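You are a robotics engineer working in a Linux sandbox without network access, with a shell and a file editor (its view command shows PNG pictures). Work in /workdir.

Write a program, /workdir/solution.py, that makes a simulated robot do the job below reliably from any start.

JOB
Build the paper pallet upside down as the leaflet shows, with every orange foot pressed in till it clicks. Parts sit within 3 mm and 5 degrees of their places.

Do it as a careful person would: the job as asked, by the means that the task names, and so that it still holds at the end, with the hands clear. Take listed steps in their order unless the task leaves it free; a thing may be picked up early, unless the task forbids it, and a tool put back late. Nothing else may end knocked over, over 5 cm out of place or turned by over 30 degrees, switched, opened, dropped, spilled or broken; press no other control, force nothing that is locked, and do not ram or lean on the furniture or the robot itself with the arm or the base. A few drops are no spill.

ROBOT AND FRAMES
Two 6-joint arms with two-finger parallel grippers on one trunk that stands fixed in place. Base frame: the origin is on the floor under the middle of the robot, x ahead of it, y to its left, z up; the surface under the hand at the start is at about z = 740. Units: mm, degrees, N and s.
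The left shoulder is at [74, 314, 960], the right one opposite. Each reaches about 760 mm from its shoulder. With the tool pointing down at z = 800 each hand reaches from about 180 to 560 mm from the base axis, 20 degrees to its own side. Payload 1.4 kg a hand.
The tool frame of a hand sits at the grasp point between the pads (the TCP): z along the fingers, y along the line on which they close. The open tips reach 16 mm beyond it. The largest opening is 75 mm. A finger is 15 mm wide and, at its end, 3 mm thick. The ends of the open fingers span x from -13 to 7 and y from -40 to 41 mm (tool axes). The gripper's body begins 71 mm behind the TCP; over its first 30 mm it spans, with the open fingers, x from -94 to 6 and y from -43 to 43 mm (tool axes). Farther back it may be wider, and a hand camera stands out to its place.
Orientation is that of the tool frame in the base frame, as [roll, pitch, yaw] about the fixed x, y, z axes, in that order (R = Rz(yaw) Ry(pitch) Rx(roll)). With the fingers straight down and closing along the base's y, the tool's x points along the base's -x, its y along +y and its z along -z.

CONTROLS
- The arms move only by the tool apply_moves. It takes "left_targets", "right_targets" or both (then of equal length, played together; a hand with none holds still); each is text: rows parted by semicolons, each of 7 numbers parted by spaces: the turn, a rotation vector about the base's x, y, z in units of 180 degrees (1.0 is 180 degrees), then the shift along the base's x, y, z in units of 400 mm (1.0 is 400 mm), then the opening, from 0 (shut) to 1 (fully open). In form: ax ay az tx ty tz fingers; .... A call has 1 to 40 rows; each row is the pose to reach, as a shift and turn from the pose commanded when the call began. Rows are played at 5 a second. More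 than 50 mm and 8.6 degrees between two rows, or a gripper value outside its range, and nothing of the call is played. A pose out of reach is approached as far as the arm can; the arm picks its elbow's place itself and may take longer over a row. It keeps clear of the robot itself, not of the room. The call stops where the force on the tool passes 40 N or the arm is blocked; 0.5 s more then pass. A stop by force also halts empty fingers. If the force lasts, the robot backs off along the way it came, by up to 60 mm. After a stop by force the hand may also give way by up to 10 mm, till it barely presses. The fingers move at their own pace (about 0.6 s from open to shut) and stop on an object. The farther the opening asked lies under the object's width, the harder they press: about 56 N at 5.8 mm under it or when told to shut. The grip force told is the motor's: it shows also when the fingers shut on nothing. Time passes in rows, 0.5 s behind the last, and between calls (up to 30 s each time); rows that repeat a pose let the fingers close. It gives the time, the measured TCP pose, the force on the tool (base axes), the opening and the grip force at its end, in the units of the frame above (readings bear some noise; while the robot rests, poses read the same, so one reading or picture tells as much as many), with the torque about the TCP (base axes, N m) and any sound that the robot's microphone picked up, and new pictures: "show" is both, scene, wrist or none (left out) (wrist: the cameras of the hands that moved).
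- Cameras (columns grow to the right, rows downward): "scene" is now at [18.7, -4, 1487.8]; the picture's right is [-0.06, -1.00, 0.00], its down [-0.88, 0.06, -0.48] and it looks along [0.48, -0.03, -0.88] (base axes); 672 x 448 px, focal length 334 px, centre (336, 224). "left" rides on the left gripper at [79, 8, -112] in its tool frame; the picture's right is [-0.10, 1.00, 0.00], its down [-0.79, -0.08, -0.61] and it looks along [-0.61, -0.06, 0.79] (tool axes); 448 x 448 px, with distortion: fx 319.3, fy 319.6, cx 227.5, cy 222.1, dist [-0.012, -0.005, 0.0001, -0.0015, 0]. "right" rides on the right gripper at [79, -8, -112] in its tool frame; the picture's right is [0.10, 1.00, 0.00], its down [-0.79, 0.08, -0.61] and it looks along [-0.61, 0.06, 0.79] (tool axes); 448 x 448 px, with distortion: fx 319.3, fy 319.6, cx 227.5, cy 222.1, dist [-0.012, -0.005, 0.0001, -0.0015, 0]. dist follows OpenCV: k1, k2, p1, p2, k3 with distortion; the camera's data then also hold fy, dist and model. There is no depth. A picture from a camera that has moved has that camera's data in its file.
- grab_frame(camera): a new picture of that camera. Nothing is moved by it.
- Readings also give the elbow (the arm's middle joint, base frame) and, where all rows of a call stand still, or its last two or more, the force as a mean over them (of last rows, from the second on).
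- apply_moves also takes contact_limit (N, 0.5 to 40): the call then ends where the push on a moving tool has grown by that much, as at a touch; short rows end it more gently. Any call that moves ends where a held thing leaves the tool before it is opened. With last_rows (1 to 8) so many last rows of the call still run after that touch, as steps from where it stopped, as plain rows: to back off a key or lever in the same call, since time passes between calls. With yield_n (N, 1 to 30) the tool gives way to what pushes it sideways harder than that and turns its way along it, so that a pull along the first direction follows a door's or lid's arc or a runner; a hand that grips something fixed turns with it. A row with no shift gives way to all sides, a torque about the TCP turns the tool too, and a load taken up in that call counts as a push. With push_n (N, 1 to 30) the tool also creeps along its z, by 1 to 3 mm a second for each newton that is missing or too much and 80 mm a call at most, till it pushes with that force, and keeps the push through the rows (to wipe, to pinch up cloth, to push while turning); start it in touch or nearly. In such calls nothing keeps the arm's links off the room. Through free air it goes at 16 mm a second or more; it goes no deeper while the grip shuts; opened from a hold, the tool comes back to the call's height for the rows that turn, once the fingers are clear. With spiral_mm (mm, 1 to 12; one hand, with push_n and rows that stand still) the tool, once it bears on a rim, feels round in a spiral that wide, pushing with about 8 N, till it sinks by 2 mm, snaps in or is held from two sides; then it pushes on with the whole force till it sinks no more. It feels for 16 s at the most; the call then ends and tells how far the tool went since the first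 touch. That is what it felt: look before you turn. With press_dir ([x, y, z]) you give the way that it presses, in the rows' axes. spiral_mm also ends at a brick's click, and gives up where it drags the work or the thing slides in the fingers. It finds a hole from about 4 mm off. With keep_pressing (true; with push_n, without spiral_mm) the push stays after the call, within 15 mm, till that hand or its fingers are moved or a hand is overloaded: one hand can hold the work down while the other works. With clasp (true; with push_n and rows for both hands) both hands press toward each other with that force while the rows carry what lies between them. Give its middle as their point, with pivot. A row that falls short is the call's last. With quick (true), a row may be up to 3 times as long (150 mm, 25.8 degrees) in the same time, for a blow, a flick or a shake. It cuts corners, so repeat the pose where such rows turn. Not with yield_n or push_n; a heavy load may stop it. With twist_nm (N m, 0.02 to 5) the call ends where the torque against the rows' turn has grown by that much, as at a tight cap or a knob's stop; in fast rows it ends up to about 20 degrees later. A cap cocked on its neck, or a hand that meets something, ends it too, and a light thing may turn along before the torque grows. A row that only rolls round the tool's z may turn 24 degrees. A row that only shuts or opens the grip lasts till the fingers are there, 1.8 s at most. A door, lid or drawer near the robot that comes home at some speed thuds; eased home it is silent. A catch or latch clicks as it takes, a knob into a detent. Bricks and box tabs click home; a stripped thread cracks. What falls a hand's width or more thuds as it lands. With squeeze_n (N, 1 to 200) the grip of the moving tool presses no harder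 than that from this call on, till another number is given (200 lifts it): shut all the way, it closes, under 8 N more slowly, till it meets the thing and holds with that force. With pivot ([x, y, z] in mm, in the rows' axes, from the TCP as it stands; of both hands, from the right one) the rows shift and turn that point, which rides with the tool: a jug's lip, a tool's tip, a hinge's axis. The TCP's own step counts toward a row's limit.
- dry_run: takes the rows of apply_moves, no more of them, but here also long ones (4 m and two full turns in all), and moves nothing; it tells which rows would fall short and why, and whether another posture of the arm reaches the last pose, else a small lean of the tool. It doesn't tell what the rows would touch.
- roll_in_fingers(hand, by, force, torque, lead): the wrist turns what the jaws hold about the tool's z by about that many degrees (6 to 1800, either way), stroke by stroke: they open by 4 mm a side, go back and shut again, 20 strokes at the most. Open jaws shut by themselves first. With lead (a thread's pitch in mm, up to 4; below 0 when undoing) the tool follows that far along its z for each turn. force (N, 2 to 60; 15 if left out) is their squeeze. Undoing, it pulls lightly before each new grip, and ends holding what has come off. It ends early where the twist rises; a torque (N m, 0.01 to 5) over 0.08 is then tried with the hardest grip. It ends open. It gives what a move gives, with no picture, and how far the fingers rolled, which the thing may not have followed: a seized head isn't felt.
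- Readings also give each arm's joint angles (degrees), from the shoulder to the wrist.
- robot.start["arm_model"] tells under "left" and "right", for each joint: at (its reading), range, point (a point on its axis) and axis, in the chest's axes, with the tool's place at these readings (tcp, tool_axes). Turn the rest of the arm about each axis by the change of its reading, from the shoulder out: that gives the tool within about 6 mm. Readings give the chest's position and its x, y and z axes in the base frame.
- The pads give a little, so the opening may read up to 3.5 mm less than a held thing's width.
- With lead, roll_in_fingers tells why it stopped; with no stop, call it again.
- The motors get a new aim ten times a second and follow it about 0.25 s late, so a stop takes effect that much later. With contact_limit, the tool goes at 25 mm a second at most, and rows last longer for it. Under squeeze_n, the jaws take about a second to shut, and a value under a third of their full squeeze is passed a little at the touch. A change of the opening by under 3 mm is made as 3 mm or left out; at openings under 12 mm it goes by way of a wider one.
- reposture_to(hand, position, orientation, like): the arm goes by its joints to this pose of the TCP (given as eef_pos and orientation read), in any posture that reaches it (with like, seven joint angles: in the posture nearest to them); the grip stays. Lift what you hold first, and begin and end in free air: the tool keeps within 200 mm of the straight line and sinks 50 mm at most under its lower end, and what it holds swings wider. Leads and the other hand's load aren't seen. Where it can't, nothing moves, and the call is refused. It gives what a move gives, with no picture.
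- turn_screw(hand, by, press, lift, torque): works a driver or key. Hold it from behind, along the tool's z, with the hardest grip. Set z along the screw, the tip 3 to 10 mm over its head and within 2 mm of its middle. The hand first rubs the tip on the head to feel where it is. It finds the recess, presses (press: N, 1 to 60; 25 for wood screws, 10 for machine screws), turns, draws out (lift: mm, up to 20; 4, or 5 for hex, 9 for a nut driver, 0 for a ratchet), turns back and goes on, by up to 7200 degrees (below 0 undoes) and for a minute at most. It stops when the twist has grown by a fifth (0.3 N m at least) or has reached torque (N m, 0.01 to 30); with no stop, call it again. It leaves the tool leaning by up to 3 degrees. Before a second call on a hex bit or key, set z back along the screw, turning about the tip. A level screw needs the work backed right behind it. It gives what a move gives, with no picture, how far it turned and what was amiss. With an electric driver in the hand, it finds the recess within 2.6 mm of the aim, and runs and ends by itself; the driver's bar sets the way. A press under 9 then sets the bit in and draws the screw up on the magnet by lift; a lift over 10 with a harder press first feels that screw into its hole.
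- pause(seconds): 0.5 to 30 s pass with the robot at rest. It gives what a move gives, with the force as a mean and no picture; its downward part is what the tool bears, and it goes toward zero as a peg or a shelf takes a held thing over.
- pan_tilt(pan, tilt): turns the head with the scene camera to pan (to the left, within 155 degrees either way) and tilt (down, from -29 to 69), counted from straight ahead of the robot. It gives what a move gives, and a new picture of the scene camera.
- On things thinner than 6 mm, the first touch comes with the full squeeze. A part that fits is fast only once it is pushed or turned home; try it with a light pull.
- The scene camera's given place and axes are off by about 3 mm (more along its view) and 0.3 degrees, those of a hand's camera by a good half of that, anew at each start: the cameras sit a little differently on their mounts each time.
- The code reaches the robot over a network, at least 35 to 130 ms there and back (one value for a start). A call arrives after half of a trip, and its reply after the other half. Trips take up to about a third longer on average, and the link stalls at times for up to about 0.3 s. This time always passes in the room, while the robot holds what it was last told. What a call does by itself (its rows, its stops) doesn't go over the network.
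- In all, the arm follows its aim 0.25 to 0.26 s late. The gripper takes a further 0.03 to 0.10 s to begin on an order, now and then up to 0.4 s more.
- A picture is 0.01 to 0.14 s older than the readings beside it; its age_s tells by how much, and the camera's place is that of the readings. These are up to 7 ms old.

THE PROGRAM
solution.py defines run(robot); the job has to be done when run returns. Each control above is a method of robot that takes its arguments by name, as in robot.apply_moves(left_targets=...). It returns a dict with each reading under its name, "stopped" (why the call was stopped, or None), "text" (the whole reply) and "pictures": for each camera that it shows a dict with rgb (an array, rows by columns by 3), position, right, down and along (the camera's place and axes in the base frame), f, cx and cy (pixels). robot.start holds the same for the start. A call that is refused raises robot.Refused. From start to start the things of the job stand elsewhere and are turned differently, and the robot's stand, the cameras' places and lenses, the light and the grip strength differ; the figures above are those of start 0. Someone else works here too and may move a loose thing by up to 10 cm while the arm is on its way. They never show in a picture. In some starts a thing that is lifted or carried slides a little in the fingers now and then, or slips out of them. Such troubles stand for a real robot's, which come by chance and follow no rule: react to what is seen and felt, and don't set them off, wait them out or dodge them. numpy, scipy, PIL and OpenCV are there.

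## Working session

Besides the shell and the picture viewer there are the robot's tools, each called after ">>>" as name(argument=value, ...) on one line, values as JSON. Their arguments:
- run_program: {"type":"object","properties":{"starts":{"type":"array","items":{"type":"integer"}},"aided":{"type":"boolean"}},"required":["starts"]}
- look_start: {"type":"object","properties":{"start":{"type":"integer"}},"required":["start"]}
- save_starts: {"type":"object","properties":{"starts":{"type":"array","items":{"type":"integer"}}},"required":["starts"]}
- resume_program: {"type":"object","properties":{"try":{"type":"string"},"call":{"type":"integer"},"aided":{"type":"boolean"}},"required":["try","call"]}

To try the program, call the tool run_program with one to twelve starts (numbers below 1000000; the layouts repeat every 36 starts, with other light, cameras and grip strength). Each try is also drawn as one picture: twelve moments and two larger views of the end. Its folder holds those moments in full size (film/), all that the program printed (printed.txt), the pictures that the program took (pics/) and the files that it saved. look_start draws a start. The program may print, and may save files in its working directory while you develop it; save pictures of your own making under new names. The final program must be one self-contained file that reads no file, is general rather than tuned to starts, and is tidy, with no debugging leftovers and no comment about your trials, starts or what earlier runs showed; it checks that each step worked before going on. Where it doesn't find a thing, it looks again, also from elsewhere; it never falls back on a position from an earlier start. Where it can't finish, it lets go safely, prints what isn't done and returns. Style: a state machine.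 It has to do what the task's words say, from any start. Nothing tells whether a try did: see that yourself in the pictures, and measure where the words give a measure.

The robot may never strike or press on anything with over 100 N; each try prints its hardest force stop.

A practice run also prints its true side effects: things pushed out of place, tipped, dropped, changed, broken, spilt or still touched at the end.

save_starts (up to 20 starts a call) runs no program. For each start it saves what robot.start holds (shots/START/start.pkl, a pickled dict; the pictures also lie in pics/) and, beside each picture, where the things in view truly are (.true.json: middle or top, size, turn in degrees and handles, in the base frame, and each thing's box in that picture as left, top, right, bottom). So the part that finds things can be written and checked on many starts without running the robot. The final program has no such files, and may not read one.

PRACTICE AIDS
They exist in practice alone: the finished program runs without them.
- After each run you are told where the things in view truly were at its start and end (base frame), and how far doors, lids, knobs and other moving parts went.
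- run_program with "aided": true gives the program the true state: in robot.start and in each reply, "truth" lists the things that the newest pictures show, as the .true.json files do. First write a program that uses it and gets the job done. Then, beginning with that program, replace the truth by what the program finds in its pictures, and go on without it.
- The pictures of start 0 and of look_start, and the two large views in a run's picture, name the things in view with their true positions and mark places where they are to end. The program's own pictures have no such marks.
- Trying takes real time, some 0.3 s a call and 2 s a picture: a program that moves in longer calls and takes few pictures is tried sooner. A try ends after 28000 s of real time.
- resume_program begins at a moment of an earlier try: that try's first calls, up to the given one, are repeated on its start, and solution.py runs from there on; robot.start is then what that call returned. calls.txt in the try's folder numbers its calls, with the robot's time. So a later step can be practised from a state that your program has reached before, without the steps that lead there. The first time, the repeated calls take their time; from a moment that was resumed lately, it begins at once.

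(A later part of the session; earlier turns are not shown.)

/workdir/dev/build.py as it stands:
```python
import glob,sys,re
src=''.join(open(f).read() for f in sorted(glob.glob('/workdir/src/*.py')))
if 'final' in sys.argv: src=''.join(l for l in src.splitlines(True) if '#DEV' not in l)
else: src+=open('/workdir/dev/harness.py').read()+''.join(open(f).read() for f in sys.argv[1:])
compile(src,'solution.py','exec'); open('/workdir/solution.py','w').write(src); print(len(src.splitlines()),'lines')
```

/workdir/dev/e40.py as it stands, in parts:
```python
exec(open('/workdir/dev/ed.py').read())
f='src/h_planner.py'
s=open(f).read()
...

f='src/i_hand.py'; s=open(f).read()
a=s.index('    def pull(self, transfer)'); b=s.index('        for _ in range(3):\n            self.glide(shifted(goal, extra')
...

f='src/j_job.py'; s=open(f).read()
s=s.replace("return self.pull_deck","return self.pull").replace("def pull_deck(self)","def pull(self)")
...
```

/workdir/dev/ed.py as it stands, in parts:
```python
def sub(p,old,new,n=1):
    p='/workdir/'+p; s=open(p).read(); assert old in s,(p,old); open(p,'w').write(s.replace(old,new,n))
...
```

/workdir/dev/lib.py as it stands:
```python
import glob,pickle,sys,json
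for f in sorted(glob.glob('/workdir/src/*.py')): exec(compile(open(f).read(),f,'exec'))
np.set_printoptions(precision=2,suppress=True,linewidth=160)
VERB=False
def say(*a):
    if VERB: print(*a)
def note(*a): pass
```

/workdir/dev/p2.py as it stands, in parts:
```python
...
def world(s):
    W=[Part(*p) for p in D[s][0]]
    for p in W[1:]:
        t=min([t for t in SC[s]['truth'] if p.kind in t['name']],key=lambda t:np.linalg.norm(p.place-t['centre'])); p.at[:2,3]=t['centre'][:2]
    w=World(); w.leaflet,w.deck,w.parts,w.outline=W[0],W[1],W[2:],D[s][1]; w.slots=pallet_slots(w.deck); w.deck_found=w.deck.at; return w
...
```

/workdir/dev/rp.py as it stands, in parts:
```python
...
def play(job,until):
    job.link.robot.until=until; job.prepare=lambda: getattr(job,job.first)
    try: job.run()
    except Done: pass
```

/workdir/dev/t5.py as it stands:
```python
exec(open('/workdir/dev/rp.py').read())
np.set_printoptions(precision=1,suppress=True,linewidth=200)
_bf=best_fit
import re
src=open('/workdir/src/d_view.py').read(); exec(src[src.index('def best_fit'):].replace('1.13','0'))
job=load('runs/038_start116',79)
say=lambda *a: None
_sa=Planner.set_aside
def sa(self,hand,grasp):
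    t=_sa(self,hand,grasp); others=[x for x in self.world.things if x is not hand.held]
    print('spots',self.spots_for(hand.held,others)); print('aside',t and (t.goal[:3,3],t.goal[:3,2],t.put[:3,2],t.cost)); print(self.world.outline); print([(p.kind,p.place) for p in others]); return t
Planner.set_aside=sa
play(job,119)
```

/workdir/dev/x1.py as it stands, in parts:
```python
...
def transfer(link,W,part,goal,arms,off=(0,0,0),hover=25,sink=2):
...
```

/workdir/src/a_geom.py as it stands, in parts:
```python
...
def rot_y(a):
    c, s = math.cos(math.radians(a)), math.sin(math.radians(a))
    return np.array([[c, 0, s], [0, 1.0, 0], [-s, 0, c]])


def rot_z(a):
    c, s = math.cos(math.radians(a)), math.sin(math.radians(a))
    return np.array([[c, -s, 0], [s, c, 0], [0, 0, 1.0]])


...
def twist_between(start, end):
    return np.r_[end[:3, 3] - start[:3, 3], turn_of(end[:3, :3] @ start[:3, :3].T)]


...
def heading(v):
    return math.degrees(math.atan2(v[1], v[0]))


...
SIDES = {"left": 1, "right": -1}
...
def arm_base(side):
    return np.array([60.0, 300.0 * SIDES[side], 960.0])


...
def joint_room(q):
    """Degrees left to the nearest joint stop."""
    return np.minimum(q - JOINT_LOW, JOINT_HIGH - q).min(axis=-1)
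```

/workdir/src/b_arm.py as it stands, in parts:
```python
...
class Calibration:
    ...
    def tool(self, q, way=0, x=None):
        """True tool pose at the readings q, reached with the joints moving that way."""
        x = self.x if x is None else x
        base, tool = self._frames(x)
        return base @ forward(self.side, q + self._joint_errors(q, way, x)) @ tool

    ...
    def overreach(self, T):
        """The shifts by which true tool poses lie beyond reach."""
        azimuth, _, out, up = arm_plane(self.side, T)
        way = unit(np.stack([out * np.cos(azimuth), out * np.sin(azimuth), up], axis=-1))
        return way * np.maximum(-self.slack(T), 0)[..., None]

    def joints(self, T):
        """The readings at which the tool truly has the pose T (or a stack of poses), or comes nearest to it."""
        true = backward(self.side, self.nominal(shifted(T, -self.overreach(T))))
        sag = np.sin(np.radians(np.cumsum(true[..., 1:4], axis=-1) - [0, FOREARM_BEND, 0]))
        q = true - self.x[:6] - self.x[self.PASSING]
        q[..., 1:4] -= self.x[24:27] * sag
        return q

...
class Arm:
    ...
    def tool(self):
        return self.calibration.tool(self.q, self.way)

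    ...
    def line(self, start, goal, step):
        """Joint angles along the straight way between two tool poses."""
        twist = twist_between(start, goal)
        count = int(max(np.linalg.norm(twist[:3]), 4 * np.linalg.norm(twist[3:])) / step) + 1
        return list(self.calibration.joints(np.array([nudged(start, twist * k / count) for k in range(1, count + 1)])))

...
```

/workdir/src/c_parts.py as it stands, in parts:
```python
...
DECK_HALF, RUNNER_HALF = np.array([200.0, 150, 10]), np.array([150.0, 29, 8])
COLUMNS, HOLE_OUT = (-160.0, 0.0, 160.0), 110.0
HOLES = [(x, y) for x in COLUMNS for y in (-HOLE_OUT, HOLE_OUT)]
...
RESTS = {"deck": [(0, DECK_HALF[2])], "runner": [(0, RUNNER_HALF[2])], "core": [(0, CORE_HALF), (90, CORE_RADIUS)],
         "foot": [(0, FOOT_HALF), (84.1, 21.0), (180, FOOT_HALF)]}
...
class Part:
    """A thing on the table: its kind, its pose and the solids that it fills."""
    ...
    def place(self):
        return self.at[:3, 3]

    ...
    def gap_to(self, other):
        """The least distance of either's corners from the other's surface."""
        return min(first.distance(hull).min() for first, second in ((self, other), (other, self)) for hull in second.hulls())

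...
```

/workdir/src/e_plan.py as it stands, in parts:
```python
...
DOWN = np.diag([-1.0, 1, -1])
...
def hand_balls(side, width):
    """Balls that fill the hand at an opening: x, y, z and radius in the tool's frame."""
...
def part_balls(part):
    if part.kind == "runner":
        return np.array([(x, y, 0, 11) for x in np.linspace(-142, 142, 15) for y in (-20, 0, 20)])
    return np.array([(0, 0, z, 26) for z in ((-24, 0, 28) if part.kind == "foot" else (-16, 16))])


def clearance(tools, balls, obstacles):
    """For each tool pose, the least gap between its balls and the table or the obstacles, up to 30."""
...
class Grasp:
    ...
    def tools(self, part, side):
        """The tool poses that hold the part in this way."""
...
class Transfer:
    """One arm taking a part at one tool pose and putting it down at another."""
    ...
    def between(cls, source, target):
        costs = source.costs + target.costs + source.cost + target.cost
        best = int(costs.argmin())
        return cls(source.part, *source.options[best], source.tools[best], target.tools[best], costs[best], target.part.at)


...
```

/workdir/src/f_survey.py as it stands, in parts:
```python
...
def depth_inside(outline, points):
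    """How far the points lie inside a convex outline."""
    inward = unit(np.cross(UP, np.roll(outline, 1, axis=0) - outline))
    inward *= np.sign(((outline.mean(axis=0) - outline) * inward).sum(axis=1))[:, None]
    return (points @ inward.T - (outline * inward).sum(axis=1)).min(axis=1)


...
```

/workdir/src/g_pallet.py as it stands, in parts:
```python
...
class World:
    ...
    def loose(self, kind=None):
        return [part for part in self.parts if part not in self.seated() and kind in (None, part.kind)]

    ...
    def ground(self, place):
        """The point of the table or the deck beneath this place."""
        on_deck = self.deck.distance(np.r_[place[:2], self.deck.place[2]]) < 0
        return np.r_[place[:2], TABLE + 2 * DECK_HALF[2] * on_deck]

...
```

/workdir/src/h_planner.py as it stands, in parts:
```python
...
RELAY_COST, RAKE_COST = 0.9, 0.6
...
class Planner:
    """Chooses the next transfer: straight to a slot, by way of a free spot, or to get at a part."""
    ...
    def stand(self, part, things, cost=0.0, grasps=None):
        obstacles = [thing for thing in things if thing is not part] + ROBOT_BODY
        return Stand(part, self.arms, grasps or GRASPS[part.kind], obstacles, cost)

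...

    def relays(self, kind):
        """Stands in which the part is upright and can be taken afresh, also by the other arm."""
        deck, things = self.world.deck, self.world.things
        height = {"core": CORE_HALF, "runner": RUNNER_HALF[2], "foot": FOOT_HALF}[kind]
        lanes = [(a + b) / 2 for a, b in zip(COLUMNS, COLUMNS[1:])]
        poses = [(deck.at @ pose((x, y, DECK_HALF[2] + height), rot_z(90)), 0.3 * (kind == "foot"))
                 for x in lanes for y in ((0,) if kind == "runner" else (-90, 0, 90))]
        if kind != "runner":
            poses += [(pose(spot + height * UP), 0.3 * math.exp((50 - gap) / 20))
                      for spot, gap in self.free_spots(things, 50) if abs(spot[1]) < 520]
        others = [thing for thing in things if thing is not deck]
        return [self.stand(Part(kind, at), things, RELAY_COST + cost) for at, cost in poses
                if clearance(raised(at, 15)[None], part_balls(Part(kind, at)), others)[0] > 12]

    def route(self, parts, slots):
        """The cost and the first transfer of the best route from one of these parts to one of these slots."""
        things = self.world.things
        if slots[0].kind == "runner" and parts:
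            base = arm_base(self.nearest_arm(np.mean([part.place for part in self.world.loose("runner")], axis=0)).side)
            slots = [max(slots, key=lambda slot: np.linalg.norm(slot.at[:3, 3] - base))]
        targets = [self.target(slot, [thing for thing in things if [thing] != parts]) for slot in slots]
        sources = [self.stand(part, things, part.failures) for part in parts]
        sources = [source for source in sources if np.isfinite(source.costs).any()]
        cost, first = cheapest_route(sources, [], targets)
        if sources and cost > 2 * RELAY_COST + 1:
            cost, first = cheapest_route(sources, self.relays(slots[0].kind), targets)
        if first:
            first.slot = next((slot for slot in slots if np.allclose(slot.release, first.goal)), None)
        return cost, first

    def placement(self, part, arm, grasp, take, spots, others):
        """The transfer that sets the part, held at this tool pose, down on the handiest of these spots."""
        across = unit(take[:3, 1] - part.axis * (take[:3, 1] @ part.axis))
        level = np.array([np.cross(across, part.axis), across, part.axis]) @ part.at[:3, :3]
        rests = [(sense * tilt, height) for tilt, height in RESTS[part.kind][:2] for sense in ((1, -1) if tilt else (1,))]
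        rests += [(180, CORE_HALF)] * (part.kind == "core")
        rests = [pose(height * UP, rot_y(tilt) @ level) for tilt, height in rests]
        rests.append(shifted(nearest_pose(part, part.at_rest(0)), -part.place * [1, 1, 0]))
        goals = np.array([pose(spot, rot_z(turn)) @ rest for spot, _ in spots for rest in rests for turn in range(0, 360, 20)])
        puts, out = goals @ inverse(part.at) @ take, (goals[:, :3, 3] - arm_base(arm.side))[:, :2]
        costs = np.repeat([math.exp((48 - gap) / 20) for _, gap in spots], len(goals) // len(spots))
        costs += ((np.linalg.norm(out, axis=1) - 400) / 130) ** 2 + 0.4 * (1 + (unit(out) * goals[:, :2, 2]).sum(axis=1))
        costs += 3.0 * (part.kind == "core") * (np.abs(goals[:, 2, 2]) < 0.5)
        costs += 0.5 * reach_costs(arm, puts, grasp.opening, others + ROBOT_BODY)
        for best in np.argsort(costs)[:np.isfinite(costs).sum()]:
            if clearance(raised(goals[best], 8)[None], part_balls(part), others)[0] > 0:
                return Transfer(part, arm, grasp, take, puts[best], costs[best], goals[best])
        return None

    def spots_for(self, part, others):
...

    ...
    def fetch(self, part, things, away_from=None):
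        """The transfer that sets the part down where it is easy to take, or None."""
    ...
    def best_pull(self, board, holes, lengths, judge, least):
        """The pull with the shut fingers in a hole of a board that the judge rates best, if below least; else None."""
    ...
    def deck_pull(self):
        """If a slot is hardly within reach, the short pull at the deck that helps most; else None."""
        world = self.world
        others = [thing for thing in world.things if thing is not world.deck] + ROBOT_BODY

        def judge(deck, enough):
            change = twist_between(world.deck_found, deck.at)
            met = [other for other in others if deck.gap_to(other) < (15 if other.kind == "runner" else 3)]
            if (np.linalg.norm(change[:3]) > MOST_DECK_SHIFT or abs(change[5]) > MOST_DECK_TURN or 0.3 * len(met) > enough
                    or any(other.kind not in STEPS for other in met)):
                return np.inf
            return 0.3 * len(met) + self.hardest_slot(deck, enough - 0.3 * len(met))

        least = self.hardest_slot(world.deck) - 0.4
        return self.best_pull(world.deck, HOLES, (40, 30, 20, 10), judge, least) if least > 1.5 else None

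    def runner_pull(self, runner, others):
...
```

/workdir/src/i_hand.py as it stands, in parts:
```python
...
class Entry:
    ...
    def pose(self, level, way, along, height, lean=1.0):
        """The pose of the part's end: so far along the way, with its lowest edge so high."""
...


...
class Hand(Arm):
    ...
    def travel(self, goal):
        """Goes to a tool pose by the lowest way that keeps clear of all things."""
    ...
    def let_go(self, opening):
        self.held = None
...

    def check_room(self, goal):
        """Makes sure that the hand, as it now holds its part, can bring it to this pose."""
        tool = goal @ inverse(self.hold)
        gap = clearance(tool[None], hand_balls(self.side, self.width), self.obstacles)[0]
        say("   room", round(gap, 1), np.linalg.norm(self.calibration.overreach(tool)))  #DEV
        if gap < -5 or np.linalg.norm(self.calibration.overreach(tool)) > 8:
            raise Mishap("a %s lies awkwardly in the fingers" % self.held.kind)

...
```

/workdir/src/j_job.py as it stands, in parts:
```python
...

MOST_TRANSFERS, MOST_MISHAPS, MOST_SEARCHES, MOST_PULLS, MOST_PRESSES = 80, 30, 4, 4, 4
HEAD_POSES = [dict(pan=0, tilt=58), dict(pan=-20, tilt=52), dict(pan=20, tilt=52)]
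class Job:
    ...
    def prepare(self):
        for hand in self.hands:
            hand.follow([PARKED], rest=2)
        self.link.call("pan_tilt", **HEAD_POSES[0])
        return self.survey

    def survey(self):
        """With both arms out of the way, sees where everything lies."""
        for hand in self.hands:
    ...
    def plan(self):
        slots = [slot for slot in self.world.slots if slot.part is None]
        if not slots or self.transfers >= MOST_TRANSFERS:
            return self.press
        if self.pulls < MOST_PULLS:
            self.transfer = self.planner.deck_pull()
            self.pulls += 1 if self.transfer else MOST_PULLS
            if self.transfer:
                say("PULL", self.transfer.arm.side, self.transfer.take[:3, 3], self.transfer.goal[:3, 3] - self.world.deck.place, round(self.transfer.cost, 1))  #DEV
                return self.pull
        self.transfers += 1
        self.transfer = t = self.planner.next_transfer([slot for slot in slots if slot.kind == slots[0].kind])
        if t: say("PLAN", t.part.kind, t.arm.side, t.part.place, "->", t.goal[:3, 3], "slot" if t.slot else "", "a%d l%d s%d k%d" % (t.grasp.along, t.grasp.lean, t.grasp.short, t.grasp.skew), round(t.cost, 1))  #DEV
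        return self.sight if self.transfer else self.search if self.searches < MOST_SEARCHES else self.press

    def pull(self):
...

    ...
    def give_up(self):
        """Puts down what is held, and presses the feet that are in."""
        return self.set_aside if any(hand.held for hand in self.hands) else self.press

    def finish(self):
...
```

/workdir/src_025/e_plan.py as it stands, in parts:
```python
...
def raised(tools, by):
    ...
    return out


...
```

View /workdir/dev/a.png

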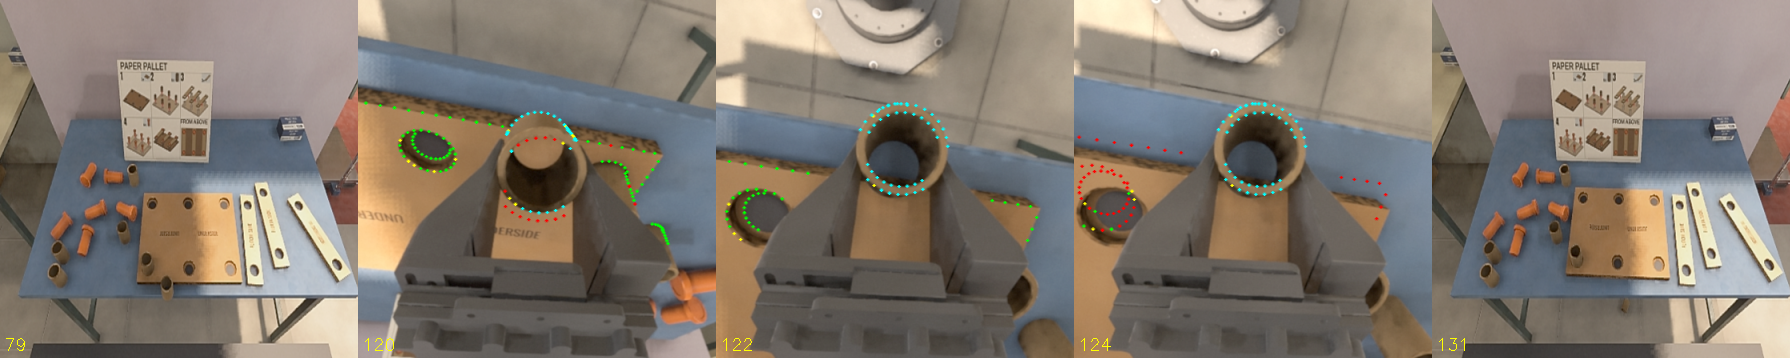

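```bash
cd /workdir && cat >> dev/t5.py <<'E'
hand=job.hands[1]; part=Part('core',hand.tool@hand.hold); others=[x for x in job.world.things if x is not hand.held]
print(hand.hold, hand.tool)
_rc=reach_costs
def reach_costs(arm,tools,w,ob):
    c=_rc(arm,tools,w,ob); print('finite',np.isfinite(c).sum(),len(c))
    j=arm.calibration.joints(tools); room=joint_room(j); b=np.linalg.norm(arm.calibration.overreach(tools),axis=-1)
    gap=clearance(tools,hand_balls(arm.side,w),ob)
    for k in np.flatnonzero((room>3)&(b==0))[:14]: print(tools[k,:3,3],tools[k,:3,2],j[k],gap[k],c[k])
    return c
job.planner.placement(part,hand,job.transfer.grasp,hand.tool,job.planner.spots_for(part,others)[:1],others)
E
python dev/t5.py | tail -26; sed -n 1,58p src/e_plan.py
```

```text
 [1030. -680.  740.]
 [ 310. -680.  740.]
 [ 310.  620.  740.]]
[('deck', array([489.3, -32.4, 750. ])), ('leaflet', array([871.6,  63.9, 870.4])), ('foot', array([572.9, 240.5, 761. ])), ('foot', array([721. , 436.4, 761. ])), ('foot', array([464.5, 393.5, 761. ])), ('foot', array([570.8, 372.7, 761. ])), ('foot', array([708.4, 317.3, 761. ])), ('runner', array([ 485. , -292.8,  748. ])), ('runner', array([ 536.7, -385.8,  748. ])), ('runner', array([ 493.8, -569. ,  748. ])), ('core', array([352.6, 466.8, 770. ])), ('core', array([420.8, 477. , 770. ])), ('core', array([380.1, 127.6, 780. ])), ('core', array([486. , 235.4, 770. ])), ('core', array([704.3, 222.9, 770. ])), ('foot', array([513. , 507.8, 761.4]))]
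[[-1.  -0.1  0.3  1. ]
 [-0.1  1.   0.  -0.8]
 [-0.3 -0.  -1.   6.3]
 [ 0.   0.   0.   1. ]] [[ -1.   -0.1   0.1 312.8]
 [ -0.1   1.    0.   52.5]
 [ -0.1   0.   -1.  830. ]
 [  0.    0.    0.    1. ]]
finite 14 90
[ 428.8 -491.4  775.7] [-0.3  0.  -1. ] [-23.9  72.3  42.6  80.8  93.3 -23.3] 18.061935691328813 inf
[ 428.4 -490.5  775.7] [-0.3 -0.1 -1. ] [-20.6  65.5  56.1  71.9  97.6 -39.6] 18.061935691328813 inf
[ 427.7 -489.7  775.7] [-0.2 -0.2 -1. ] [-18.   58.1  70.8  61.2 101.2 -57. ] 18.061935691328813 0.5761451214814973
[ 426.8 -489.3  775.7] [-0.2 -0.2 -1. ] [-16.2  50.6  85.4  49.4 103.8 -75.6] 18.061935691328813 0.19045785042023436
[ 425.9 -489.2  775.7] [-0.1 -0.3 -1. ] [-15.7  43.5  99.1  37.  104.7 -96. ] 18.061935691328813 0.21805973521182803
[ 424.3 -494.3  775.7] [ 0.2  0.2 -1. ] [-41.4  40.9 104.2  30.6  71.8  99. ] 18.061935691328813 0.2768328234980392
[ 425.2 -494.7  775.7] [ 0.2  0.2 -1. ] [-41.4  47.6  91.   43.   71.4  78.1] 18.061935691328813 0.13444330347485914
[ 426.1 -494.8  775.7] [ 0.1  0.3 -1. ] [-40.1  55.   76.7  55.3  72.9  58.8] 18.061935691328813 0.3041131395472484
[ 427.1 -494.6  775.7] [-0.   0.3 -1. ] [-37.7  62.5  61.9  66.8  75.8  40.9] 18.061935691328813 1.2269196230832804
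[ 427.9 -494.1  775.7] [-0.1  0.3 -1. ] [-34.6  69.7  47.7  76.9  79.6  24.2] 18.061935691328813 inf
[ 428.5 -493.3  775.7] [-0.2  0.2 -1. ] [-31.1  75.5  36.2  84.4  84.    8.2] 18.061935691328813 inf
[ 420.3 -491.4  764.8] [ 1.   0.  -0.3] [-43.3  49.2 143.4 -80.6  46.3 -16.4] -43.756270476010855 inf
[ 420.4 -493.4  764.8] [ 0.9  0.3 -0.3] [-48.7  46.2 131.5 -47.6  24.4 -38.4] -43.756270476010855 inf
[ 421.2 -495.2  764.8] [ 0.7  0.6 -0.3] [-50.2  52.6 101.4  28.5  14.9 -93.7] -43.756270476010855 inf


# ------------------------------------------------------------------ grasps

DOWN = np.diag([-1.0, 1, -1])
PAD = np.array([-3.0, 0, 1])
FINGER_END = 16.0
ROBOT_BODY = [Part("robot", pose((0, 0, 585)), [(np.array([166.0, 440, 300]), 0.0, False)]),
              Part("robot", pose((0, 0, 1200)), [(np.array([60.0, 60, 400]), 0.0, True)])] + [
              Part("robot", pose(arm_base(side)), [(np.array([55.0, 55, 90]), 0.0, True)]) for side in SIDES]


def finger_rows(width):
    """Slices through a finger, from its tip back: z, least and greatest x, inner and outer y."""
    z = np.array([14.0, 4, -8, -21, -35, -49, -63])
    back = np.interp(z, [-58, -48, -35, -20, 0, 16], [-95, -80, -59, -39, -16, -6])
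    return np.c_[z, back, np.full(7, 6.0), np.full(7, width / 2), width / 2 + 4 + 0.3 * (14 - z)]


def hand_balls(side, width):
    """Balls that fill the hand at an opening: x, y, z and radius in the tool's frame."""
    balls = [(x, y, -84, 18) for x in (-80, -56, -32, -8) for y in (-28, 0, 28)]
    balls += [(-44, 0, -125, 38), (-44, 0, -190, 68), (25, 0, -128, 12), (55, 0, -128, 12), (87, 8 * SIDES[side], -123, 20)]
    for z, back, front, inner, outer in finger_rows(width):
        radius = (outer - inner) / 2
        for x in np.linspace(back + radius, front - radius, 2 if z > 0 else 4):
            balls += [(x, sense * (inner + radius), z, radius) for sense in (-1, 1)]
    return np.array(balls)


def part_balls(part):
    if part.kind == "runner":
        return np.array([(x, y, 0, 11) for x in np.linspace(-142, 142, 15) for y in (-20, 0, 20)])
    return np.array([(0, 0, z, 26) for z in ((-24, 0, 28) if part.kind == "foot" else (-16, 16))])


def clearance(tools, balls, obstacles):
    """For each tool pose, the least gap between its balls and the table or the obstacles, up to 30."""
    points = (tools[:, :3, :3] @ balls[:, :3].T + tools[:, :3, 3:]).transpose(0, 2, 1).reshape(-1, 3)
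    radii = np.tile(balls[:, 3], len(tools))
    low, high = points.T - radii - 30, points.T + radii + 30
    gaps = np.minimum(points[:, 2] - TABLE - radii, 30)
    for obstacle in obstacles:
        least, most = obstacle.bounds()
        near = np.flatnonzero((low[0] < most[0]) & (high[0] > least[0]) & (low[1] < most[1]) & (high[1] > least[1])
                              & (low[2] < most[2]))
        gaps[near] = np.minimum(gaps[near], obstacle.distance(points[near]) - radii[near] - obstacle.margin)
    return gaps.reshape(len(tools), -1).min(axis=1)


def first_touch(tools, balls, part):
    """The middle of the ball that first meets the part as the tool goes through these poses."""
    points = np.array([carry(tool, balls[:, :3]) for tool in tools])
    gaps = part.distance(points) - balls[:, 3]
    step = np.maximum(gaps.min(axis=1), 0).argmin()
    return points[step, gaps[step].argmin()]
```

```bash
cd /workdir && cat dev/p2.py; cat dev/p9.py | head -30; cat src/g_pallet.py | sed -n 95,253p
```

```text
exec(open('/workdir/dev/lib.py').read()); import time
D=pickle.load(open('data/worlds.pkl','rb')); SC=pickle.load(open('data/scenes.pkl','rb'))
class A:
    def __init__(s,side): s.side=side; s.calibration=Calibration(side); s.failed_poses=[]
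arms=[A('left'),A('right')]
def world(s):
    W=[Part(*p) for p in D[s][0]]
    for p in W[1:]:
        t=min([t for t in SC[s]['truth'] if p.kind in t['name']],key=lambda t:np.linalg.norm(p.place-t['centre'])); p.at[:2,3]=t['centre'][:2]
    w=World(); w.leaflet,w.deck,w.parts,w.outline=W[0],W[1],W[2:],D[s][1]; w.slots=pallet_slots(w.deck); w.deck_found=w.deck.at; return w
for s in [int(a) for a in sys.argv[1:] if a.isdigit()]:
    t0=time.time(); w=world(s); P=Planner(arms,w); out=['h%.1f'%P.hardest_slot(w.deck)]
    for k in range(4):
        t=P.deck_pull()
        if not t: break
        d=t.goal[:3,3]-w.deck.place; w.deck.at=t.goal; out.append('SHIFT%s %.1f'%(twist_between(t.origin,t.goal)[[0,1,5]].round(),t.cost))
    for n in range(32):
        free=[x for x in w.slots if x.part is None]
        if not free: break
        free=[x for x in free if x.kind==free[0].kind]
        t=P.next_transfer(free)
        if not t: out.append('STUCK %s %s'%(free[0].kind,[(*p.place[:2].round().tolist(),round(heading(p.axis))) for p in w.loose(free[0].kind)])); break
        g=t.grasp; fetch=g not in GRASPS[t.part.kind]
        if fetch: P.fetched+=[t.part]*bool(g.width); out.append('[%d:%s%s(%d,%d)a%dl%ds%dk%d:%.1f]'%(n,t.part.kind[0],t.arm.side[0].upper(),*t.part.place[:2],g.along,g.lean,g.short,g.skew,t.cost)+'RAKE%s'%(t.goal[:2,3]-t.part.place[:2]).round()*(not g.width) if t.cost>2.3 or n<6 or not g.width else '+')
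        elif t.cost>3.9 or t.part.kind!='foot' and (t.cost>1.9 or not t.slot): out.append('%s%s%d%s:%.1f'%(t.part.kind[0],t.arm.side[0].upper(),g.lean,'' if t.slot else '^',t.cost))
        t.part.at=t.slot.at if t.slot else t.goal
        if t.slot:
            t.slot.fill(t.part)
            if t.slot.kind=='foot' and not P.press(t.slot): out.append('NOPRESS')
    print(s,'%.0fs'%(time.time()-t0),n,' '.join(out),flush=True)
exec(open('/workdir/dev/lib.py').read()); import time
exec(open('/workdir/dev/p2.py').read().split("for s in [int")[0].split("\n",1)[1])
for a in arms: a.calibration.x[12]=float(sys.argv[1])
for s in range(36):
    w=world(s); P=Planner(arms,w); out=['h%.1f'%P.hardest_slot(w.deck)]; t0=time.time()
    for k in range(4):
        t=P.deck_pull()
        if not t: break
        d=twist_between(w.deck.at,t.goal)[[0,1,5]]; w.deck.at=t.goal; out.append('%s %s%s by %s h%.1f;'%(d.round(),t.arm.side[0],t.take[:2,3].round(),(t.put-t.take)[:2,3].round(),P.hardest_slot(w.deck)))
    if len(out)>1 or float(out[0][1:])>1.7: print(s,'%.0fs'%(time.time()-t0),' '.join(out),flush=True)
    runners = {x: Slot("runner", deck, pose((x, 0, RUNNER_SEAT), rot_z(90)), [cores[x, -HOLE_OUT], cores[x, HOLE_OUT]])
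               for x in COLUMNS}
    return [*cores.values(), *runners.values()] + [Slot("foot", deck, pose((x, y, FOOT_SEAT)), [runners[x]]) for x, y in HOLES]


def nearest_pose(part, at):
    """Of the poses that look just like `at`, the one nearest to the part's own."""
    if part.kind in ("deck", "runner"):
        return at if at[:3, 0] @ part.at[:3, 0] > 0 else at @ pose(turn=rot_z(180))
    reversed_ = part.kind == "core" and part.axis @ at[:3, 2] < 0
    return pose(at[:3, 3], swing(part.axis, -at[:3, 2] if reversed_ else at[:3, 2]) @ part.at[:3, :3])


class World:
    """What is known of the table: its outline, the leaflet, the deck, the parts and the pallet's slots."""

    def __init__(self):
        self.outline = self.leaflet = self.deck = self.deck_found = None
        self.parts, self.slots, self.doubted = [], [], []
        self.scene_error, self.jolted = np.eye(4), False

    @property
    def things(self):
        return [thing for thing in (self.deck, self.leaflet) if thing] + self.parts

    def seated(self):
        return [slot.part for slot in self.slots if slot.part]

    def loose(self, kind=None):
        return [part for part in self.parts if part not in self.seated() and kind in (None, part.kind)]

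    def missing(self, kind):
        return COUNTS[kind] - sum(part.kind == kind for part in self.parts)

    def ground(self, place):
        """The point of the table or the deck beneath this place."""
        on_deck = self.deck.distance(np.r_[place[:2], self.deck.place[2]]) < 0
        return np.r_[place[:2], TABLE + 2 * DECK_HALF[2] * on_deck]

    def slot_at(self, part):
        """The slot, ready for its part, at which this part lies; or None."""
        return next((slot for slot in self.slots if slot.kind == part.kind and slot.ready
                     and np.linalg.norm(slot.at[:2, 3] - part.place[:2]) < 28 and part.place[2] > slot.at[2, 3] - 8), None)

    def forget(self, part):
        """Takes a part for missing, and all that rested on it for loose."""
        self.parts.remove(part)
        for slot in self.slots:
            if slot.part is part or not all(support.part for support in slot.supports):
                slot.fill(None)

    def discover(self, view):
        """Finds table, leaflet and deck in a picture of the scene camera, and how that camera sits."""
        self.outline = table_outline(view)
        if self.outline is None:
            return False
        survey = Survey(view, self.outline)
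        self.leaflet = survey.leaflet()
        self.deck = survey.find("deck", self.things)
        if self.deck:
            given = view.camera
            mount = Freedom(None, view.eye, np.diag([2.5, 2.5, 4, 0.25, 0.25, 0.25]))
            Fit(view, [self.deck], [mount, Freedom.level([self.deck], 20, 2)]).refine((3, 2, 2))
            self.scene_error, view.camera = inverse(given) @ view.camera, given
            self.slots, self.deck_found = pallet_slots(self.deck), self.deck.at
        return self.deck is not None

    def follow_deck(self, survey):
        """Notices if the deck has been moved; tells whether it was found."""
        deck, riders = Part("deck", self.deck.at), self.seated()
        fit = Fit(survey.view, [deck], [Freedom.level([deck], 4, 1.5)], self.parts).refine((4, 3, 2, 2))
        if fit.share(deck) < 0.55:
            deck = survey.find("deck", [thing for thing in self.things if thing not in [self.deck] + riders])
            if deck is None:
                return False
        motion = nearest_pose(self.deck, deck.at) @ inverse(self.deck.at)
        corners = self.deck.hulls()[0]
        say("deck", np.abs(carry(motion, corners) - corners).max(), fit.share(fit.parts[0]))  #DEV
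        if np.abs(carry(motion, corners) - corners).max() > 1.5:
            for thing in [self.deck] + riders:
                thing.at = motion @ thing.at
        self.jolted = False
        return True

    def looks_seated(self, slot, view):
        """Whether the scene camera still shows the slot's part; a core under a runner shows only through the hole."""
        if slot.kind == "foot":
            return slot.shows(view) != "hole"
        if any(slot in other.supports for other in self.slots if other.part):
            holes = [other for other in self.slots if other.ready and np.allclose(other.on_deck[:2, 3], slot.on_deck[:2, 3])]
            return all(hole.shows(view) for hole in holes)
        part = Part(slot.kind, slot.part.at)
        others = [thing for thing in self.things if thing is not slot.part]
        fit = Fit(view, [part], [Freedom.level([part], 1.5, 1)], others).refine((3, 2, 2))
        slot.best_match = max(slot.best_match, fit.share(part))
        return fit.shown[0] < 12 or fit.share(part) > max(0.45, slot.best_match - 0.22)

    def follow_seated(self, view):
        """Forgets the parts that no longer look seated, unless their slots have often raised this alarm."""
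        for slot in self.slots[::-1]:
            if slot.part and slot.alarms < 3 and not self.looks_seated(slot, view):
                say("lost", slot.kind, slot.part.place, "seated", slot.best_match)  #DEV
                slot.alarms += 1
                self.forget(slot.part)

    def follow_loose(self, view, held):
        """Fits the loose parts to a picture, and forgets those that aren't where they were."""
        for part in [part for part in self.loose() if part not in held]:
            at = part.at
            fit = Fit(view, [part], [Freedom.level([part], 4, 4)], self.things).refine((3, 2, 2))
            if np.linalg.norm(part.place - at[:3, 3]) < 3:
                part.at = at
            if fit.shown[0] > 12 and fit.share(part) < 0.6:
                say("lost", part.kind, at[:3, 3], fit.shown, fit.matched)  #DEV
                self.forget(part)

    def seek_in_slot(self, view, slot):
        """The part that lies unknown at this slot, or None."""
        middle = slot.at[None, :3, 3]
        if any(part.distance(middle)[0] < 10 or part.hides(view.eye, middle, 10, 0)[0] for part in self.loose()):
            return None
        if slot.kind != "runner" and slot.shows(view) != {"core": None, "foot": "foot"}[slot.kind]:
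            return None
        parts = [Part(slot.kind, at) for at in slot.guesses()]
        fits = [Fit(view, [part], [Freedom.level([part], 1.5, 1.5)], self.things).refine((2, 2)) for part in parts]
        shares = [fit.matched[0] / max(fit.shown[0], 20) for fit in fits]
        shares[0] += 0.15
        if max(shares) > {"core": 0.55, "runner": 0.75, "foot": 0.0}[slot.kind]:
            say("found in slot", slot.kind, slot.at[:3, 3], np.array(shares) * 100)  #DEV
            return parts[np.argmax(shares)]
        return None

    def seek_parts(self, survey):
        """Looks for the missing parts: in the slots, then on the table and the deck."""
        for slot in self.slots:
            part = slot.ready and not slot.seen_empty and self.missing(slot.kind) and self.seek_in_slot(survey.view, slot)
            if part:
                self.parts.append(part)
        for kind in ("foot", "runner", "core"):
            while self.missing(kind):
                part = survey.find(kind, self.things, self.doubted)
                if part is None:
                    break
                say("found", part.kind, part.place, part.axis, round(survey.last, 2))  #DEV
                part.seen_from = survey.view.eye
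                self.parts.append(part)

    def update(self, view, held):
        """Brings all up to date from a picture of the scene camera; tells whether the deck was found."""
        if self.deck is None and not self.discover(view):
            return False
        view.camera = view.camera @ self.scene_error
        survey = Survey(view, self.outline)
        if not self.follow_deck(survey):
            return False
        self.follow_seated(view)
        self.follow_loose(view, held)
        self.seek_parts(survey)
        return True
```

```bash
cd /workdir && python dev/build.py >/dev/null && cat > dev/t6.py <<'E'
exec(open('/workdir/dev/lib.py').read()); import time
exec(open('/workdir/dev/p2.py').read().split("for s in [int")[0].split("\n",1)[1])
for a in arms: a.calibration.x[12]=float(sys.argv[1])
for s in range(36):
    w=world(s); P=Planner(arms,w); out=[]
    for k in range(4):
        t=P.deck_pull()
        if not t: break
        d=twist_between(w.deck.at,t.goal)[[0,1,5]]; w.deck.at=t.goal; out.append('%s'%(d.round()))
    if out: print(s,' '.join(out),[(p.kind,p.place[:2].round().tolist(),'gap %.0f'%w.deck.gap_to(p),'edge %.0f'%depth_inside(w.outline,p.place[None])[0]) for p in w.parts if w.deck.gap_to(p)<4],flush=True)
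E
(python dev/t6.py 0 > dev/o0.txt &  python dev/t6.py -20 > dev/o1.txt; wait); cat dev/o0.txt; echo; cat dev/o1.txt
```

```text
4 [-39.  -7.   1.] []
8 [-39.  -6.   1.] [('core', [336.0, 51.0], 'gap 0', 'edge 34')]
10 [-32.  18.  -3.] []
15 [-33.  22.  -1.] []
17 [-29.   7.  -5.] []
18 [-39.   6.  -1.] []
23 [-35. -14.  -2.] []
24 [-29.   9.  -5.] []
27 [16. -5. -2.] []

4 [-39.  -7.   1.] []
8 [-39.  -6.   1.] [('core', [336.0, 51.0], 'gap 0', 'edge 34')]
10 [-32.  18.  -3.] []
15 [-36.  14.   2.] []
17 [-29.   7.  -5.] []
18 [-39.   6.  -1.] []
23 [-29.  -9.  -5.] []
24 [-36.  14.   2.] []
27 [15.  0. -3.] []
```

```bash
cd /workdir && cat dev/lib.py | head -12; (python dev/p2.py $(seq 0 17) > dev/base0.txt & python dev/p2.py $(seq 18 35) > dev/base1.txt; wait); cat dev/base0.txt dev/base1.txt | cut -c1-230
```

```text
import glob,pickle,sys,json
for f in sorted(glob.glob('/workdir/src/*.py')): exec(compile(open(f).read(),f,'exec'))
np.set_printoptions(precision=2,suppress=True,linewidth=160)
VERB=False
def say(*a):
    if VERB: print(*a)
def note(*a): pass
0 20s 22 h0.5 rR-36:2.8 [12:fL(661,462)a0l0s0k0:0.8]RAKE[-52. -43.] + [15:fL(764,421)a35l36s6k-18:2.7] [18:fL(764,262)a0l0s0k0:2.7]RAKE[-32.  21.] +
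1 14s 20 h1.0 [0:fL(671,154)a35l-132s0k-18:2.7] [6:cL(816,311)a0l0s0k0:3.3]RAKE[-29.  21.] cL-62:4.7 rR-45:5.0 fL30^:4.4 +
2 21s 19 h0.5 rL-45:5.5 rR-18:2.1 fL-66^:4.4 + + +
3 32s 24 h0.5 rL-36:2.8 rR-36:2.7 + + + + +
4 24s 22 h2.0 SHIFT[-39.  -7.   1.] 0.7 cL-56:2.0 rR-27:2.5 fL-72^:4.5 [16:fL(666,158)a0l0s0k0:1.6]RAKE[-36.   4.] + + fL30^:3.9
5 22s 21 h0.4 cL32:1.9 + fL30^:3.9 + fL30^:3.9 +
6 21s 20 h0.5 rR-18:2.1 fL30^:3.9 + + +
7 13s 20 h0.5 rR-18:1.9 + +
8 32s 28 h3.3 SHIFT[-39.  -6.   1.] 1.9 [0:fL(731,102)a0l0s0k0:4.0]RAKE[-11.  44.] cL-48^:2.1 rR-36:2.8 fL-72^:4.6 + fL30^:3.9 + [20:fL(707,313)a0l0s0k0:1.0]RAKE[-58.  -0.] + [23:fL(719,145)a0l0s0k0:3.2]RAKE[-10.  37.] [24:fL(709,
9 12s 19 h0.5 cR-56:2.3 rR-18:2.3 +
10 14s 20 h2.6 SHIFT[-32.  18.  -3.] 1.1 cL-62:4.2 rR-18^:3.6 rR-18:2.0 fL30^:4.0 fL30^:4.3 +
11 9s 19 h0.5 rR-18:2.2 fL-72^:4.8 +
12 30s 25 h0.5 rR-18^:3.6 rR-18:1.9 fL30^:4.2 + + + [22:fL(622,92)a-30l48s6k18:2.4]
13 50s 28 h1.0 [0:fL(691,218)a35l48s6k-18:2.7] cL-62:3.9 rR-36:2.8 + + fL30^:3.9 + + + + + fL30^:4.0
14 33s 23 h0.5 cR-56:1.9 rR-27:2.4 rR-36:2.8 + + + + fL30^:4.2 [19:fL(761,372)a0l0s0k0:2.0]RAKE[-57.  -9.] [20:fL(704,362)a0l0s0k0:1.1]RAKE[-57.  -9.] +
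15 32s 28 h20.0 SHIFT[-33.  22.  -1.] 1.3 + + + + + + rR-18^:3.6 rL-45:3.5 fL30^:4.1 [23:fL(672,397)a0l0s0k0:0.8]RAKE[-66.  14.] + +
16 22s 21 h1.7 cR-56:2.6 rR-45:4.0 rR-18:1.9 + + + +
17 14s 20 h3.9 SHIFT[-29.   7.  -5.] 1.6 cR-56:2.5 rR-45:3.4 fL-72^:4.9 + +
18 13s 21 h2.2 SHIFT[-39.   6.  -1.] 0.7 cL-32^:1.5 rR-27:2.3 fL30^:4.1 fL-72^:4.5 + [19:fL(772,206)a-34l-135s14k-8:3.1]
19 14s 20 h0.5 cR-56:3.2 rR-18:2.1 fL36^:4.2 + [18:fL(762,357)a-34l-135s14k-8:3.1]
20 17s 22 h0.4 cR-56:2.5 rR-9:2.0 fR30^:3.9 fL-78^:5.0 + fL30^:3.9
21 12s 19 h0.4 + fL30^:3.9
22 26s 23 h0.5 rR-27:2.5 fL30^:4.0 fL30^:4.7 + + +
23 19s 20 h20.0 SHIFT[-35. -14.  -2.] 1.3 rR-45:3.4 fL-78^:4.7 + + +
24 19s 21 h20.0 SHIFT[-29.   9.  -5.] 1.4 rR-45:3.5 fL30^:4.0 fR36^:4.6 + + +
25 23s 23 h0.5 cL8^:1.1 rR-36:3.3 + + + +
26 20s 19 h0.5 rR-18:1.9 + fL36^:4.0 +
27 31s 19 h20.0 SHIFT[16. -5. -2.] 0.9 rR27:2.5 rR-18:3.6 +
28 21s 21 h1.2 [0:fL(684,204)a-14l-120s6k0:2.4] rR-45:4.8 + + +
29 15s 21 h0.5 rR-18:2.1 rR0:2.2 fL30^:4.0 fL-66^:4.1 fL-72^:4.6 + +
30 17s 21 h0.5 cL-56:4.5 rR-27:2.5 fL-54:4.4 fL-66^:4.6 fL-78^:4.6 + +
31 14s 18 h0.5 cL-56:2.1 rR-27:2.5 fL30^:4.0
32 19s 21 h1.0 [0:fR(686,0)a35l36s6k0:2.4] cL-40^:1.7 rR-36:2.8 rR-18:1.9 fL30^:4.1 +
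33 40s 26 h0.5 rR-45:5.0 [12:fL(695,432)a0l0s0k0:1.1]RAKE[-58.  -3.] + [15:fL(679,219)a0l0s0k0:1.4]RAKE[-35.   8.] + [19:fL(693,340)a0l0s0k0:0.9]RAKE[-67.   8.] + +
34 35s 21 h0.5 rR-45:3.3 [13:fL(736,411)a0l0s0k0:1.6]RAKE[-47.   8.] [14:fL(688,418)a0l0s0k0:0.9]RAKE[-66.  11.] + + +
35 30s 22 h0.8 [0:fL(682,303)a35l48s0k0:1.8] rL-36:2.8 rR-36:2.7 [16:fL(569,647)a0l0s0k0:0.8]RAKE[-47. -48.] + +
```

```bash
cd /workdir && python - <<'E'
exec(open('dev/ed.py').read())
between('src/h_planner.py','    def relays(self, kind):','    def route(self','''    def relays(self, kind):
        """Stands on the deck in which the part is upright and can be taken afresh, also by the other arm."""
        deck, things = self.world.deck, self.world.things
        lanes = [(a + b) / 2 for a, b in zip(COLUMNS, COLUMNS[1:])]
        parts = [Part(kind, deck.at @ pose((x, y, DECK_HALF[2] + RESTS[kind][0][1]), rot_z(90)))
                 for x in lanes for y in ((0,) if kind == "runner" else (-90, 0, 90))]
        others = [thing for thing in things if thing is not deck]
        return [self.stand(part, things, RELAY_COST + 0.3 * (kind == "foot")) for part in parts
                if clearance(raised(part.at, 15)[None], part_balls(part), others)[0] > 12]

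''')
sub('src/h_planner.py','''        costs += 3.0 * (part.kind == "core") * (np.abs(goals[:, 2, 2]) < 0.5)
''','''        lying = np.abs(goals[:, 2, 2]) < 0.5
        costs += {"core": 3.0 * lying, "foot": 1.5 * ~lying, "runner": 0}[part.kind]
''')
sub('src/h_planner.py','''            if clearance(raised(goals[best], 8)[None], part_balls(part), others)[0] > 0:
''','''            if clearance(raised(goals[best], 8 if lying[best] or part.kind == "runner" else 14)[None], part_balls(part), others)[0] > 0:
''')
sub('src/h_planner.py','''        """If a slot is hardly within reach, the short pull at the deck that helps most; else None."""''',
'''        """If a slot is hardly within reach, the short pull at the deck that helps most, or what clears its way; else None."""''')
sub('src/h_planner.py','''        return self.best_pull(world.deck, HOLES, (40, 30, 20, 10), judge, least) if least > 1.5 else None
''','''        pull = self.best_pull(world.deck, HOLES, (40, 30, 20, 10), judge, least) if least > 1.5 else None
        met = [part for part in world.loose() if pull and part.failures < 2 and Part("deck", pull.goal).gap_to(part) < 3]
        return met and self.fetch(met[0], world.things, world.deck.place) or pull
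''')
sub('src/j_job.py','''                return self.pull
        self.transfers += 1''','''                return self.pull if self.transfer.part is self.world.deck else self.sight
        self.transfers += 1''')
sub('src/j_job.py','80, 30, 4, 4, 4','80, 30, 4, 5, 4')
sub('dev/p2.py',"        d=t.goal[:3,3]-w.deck.place; w.deck.at","        if t.part is not w.deck: out.append('CLEAR %s %s->%s %s %.1f'%(t.part.kind,t.part.place,t.goal[:3,3],t.arm.side,t.cost)); t.part.at=t.goal; continue\n        d=t.goal[:3,3]-w.deck.place; w.deck.at")
E
grep -n "def part_balls" -A4 src/e_plan.py; (python dev/p2.py $(seq 0 17) > dev/o0.txt & python dev/p2.py $(seq 18 35) > dev/o1.txt; wait); diff <(cat dev/base0.txt dev/base1.txt | sed 's/ [0-9]*s / /') <(cat dev/o0.txt dev/o1.txt | sed 's/ [0-9]*s / /') | cut -c1-330
```

```text
31:def part_balls(part):
32-    if part.kind == "runner":
33-        return np.array([(x, y, 0, 11) for x in np.linspace(-142, 142, 15) for y in (-20, 0, 20)])
34-    return np.array([(0, 0, z, 26) for z in ((-24, 0, 28) if part.kind == "foot" else (-16, 16))])
35-
9c9
< 8 28 h3.3 SHIFT[-39.  -6.   1.] 1.9 [0:fL(731,102)a0l0s0k0:4.0]RAKE[-11.  44.] cL-48^:2.1 rR-36:2.8 fL-72^:4.6 + fL30^:3.9 + [20:fL(707,313)a0l0s0k0:1.0]RAKE[-58.  -0.] + [23:fL(719,145)a0l0s0k0:3.2]RAKE[-10.  37.] [24:fL(709,182)a0l0s0k0:2.6]RAKE[-15.  56.] +
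---
> 8 28 h3.3 CLEAR core [336.  51. 770.]->[ 426. -492.  770.] right 1.3 SHIFT[-39.  -6.   1.] 1.6 [0:fL(731,102)a0l0s0k0:4.0]RAKE[-11.  44.] cL-48^:2.1 rR-36:2.8 fL-72^:4.6 + fL30^:3.9 + [20:fL(707,313)a0l0s0k0:1.0]RAKE[-58.  -0.] + [23:fL(719,145)a0l0s0k0:3.2]RAKE[-10.  37.] [24:fL(709,182)a0l0s0k0:2.6]RAKE[-15.  56.] +
```

```bash
cd /workdir && python - <<'E'
exec(open('dev/ed.py').read())
between('src/h_planner.py','''        for best in np.argsort(costs)[:np.isfinite(costs).sum()]:
            if clearance(raised(goals''','''                return Transfer(part, arm, grasp, take, puts''','''        for best in np.argsort(costs)[:np.isfinite(costs).sum()]:
            goal, balls = goals[best][None], part_balls(part)
            if clearance(raised(goal, 2 - clearance(goal, balls, [])[0]), balls, others)[0] > 0:
''')
sub('src/i_hand.py','''    def check_room(self, goal):''','''    def unload(self):
        """As a last resort, lowers what is held over the deck till it touches, and lets go."""
        place = self.world.deck.place + [-60, 80 * SIDES[self.side], 200]
        with suppress(Mishap):
            self.travel(pose(place, rot_z(heading(place - arm_base(self.side))) @ rot_y(-15) @ DOWN))
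            drop = Part(self.held.kind, self.tool @ self.hold).bottom - self.world.ground(place)[2]
            self.play(self.line(self.tool, raised(self.tool, -drop), 5), contact_limit=12)
        self.let_go(72)

    def check_room(self, goal):''')
sub('src/j_job.py','''        return self.set_aside if any(hand.held for hand in self.hands) else self.press
''','''        for hand in self.hands:
            if hand.held and self.failed != self.set_aside:
                return self.set_aside
            if hand.held:
                hand.unload()
        return self.press
''')
E
python dev/build.py && python dev/smoke.py runs/021_start9 140 | tail -5
```

```text
2489 lines
Trouble: a core is not where it was
Trouble: a core is not where it was
Trouble: a core is not where it was
calls 133 robot s 274.3 real s 19 cpu 23
replayed
```

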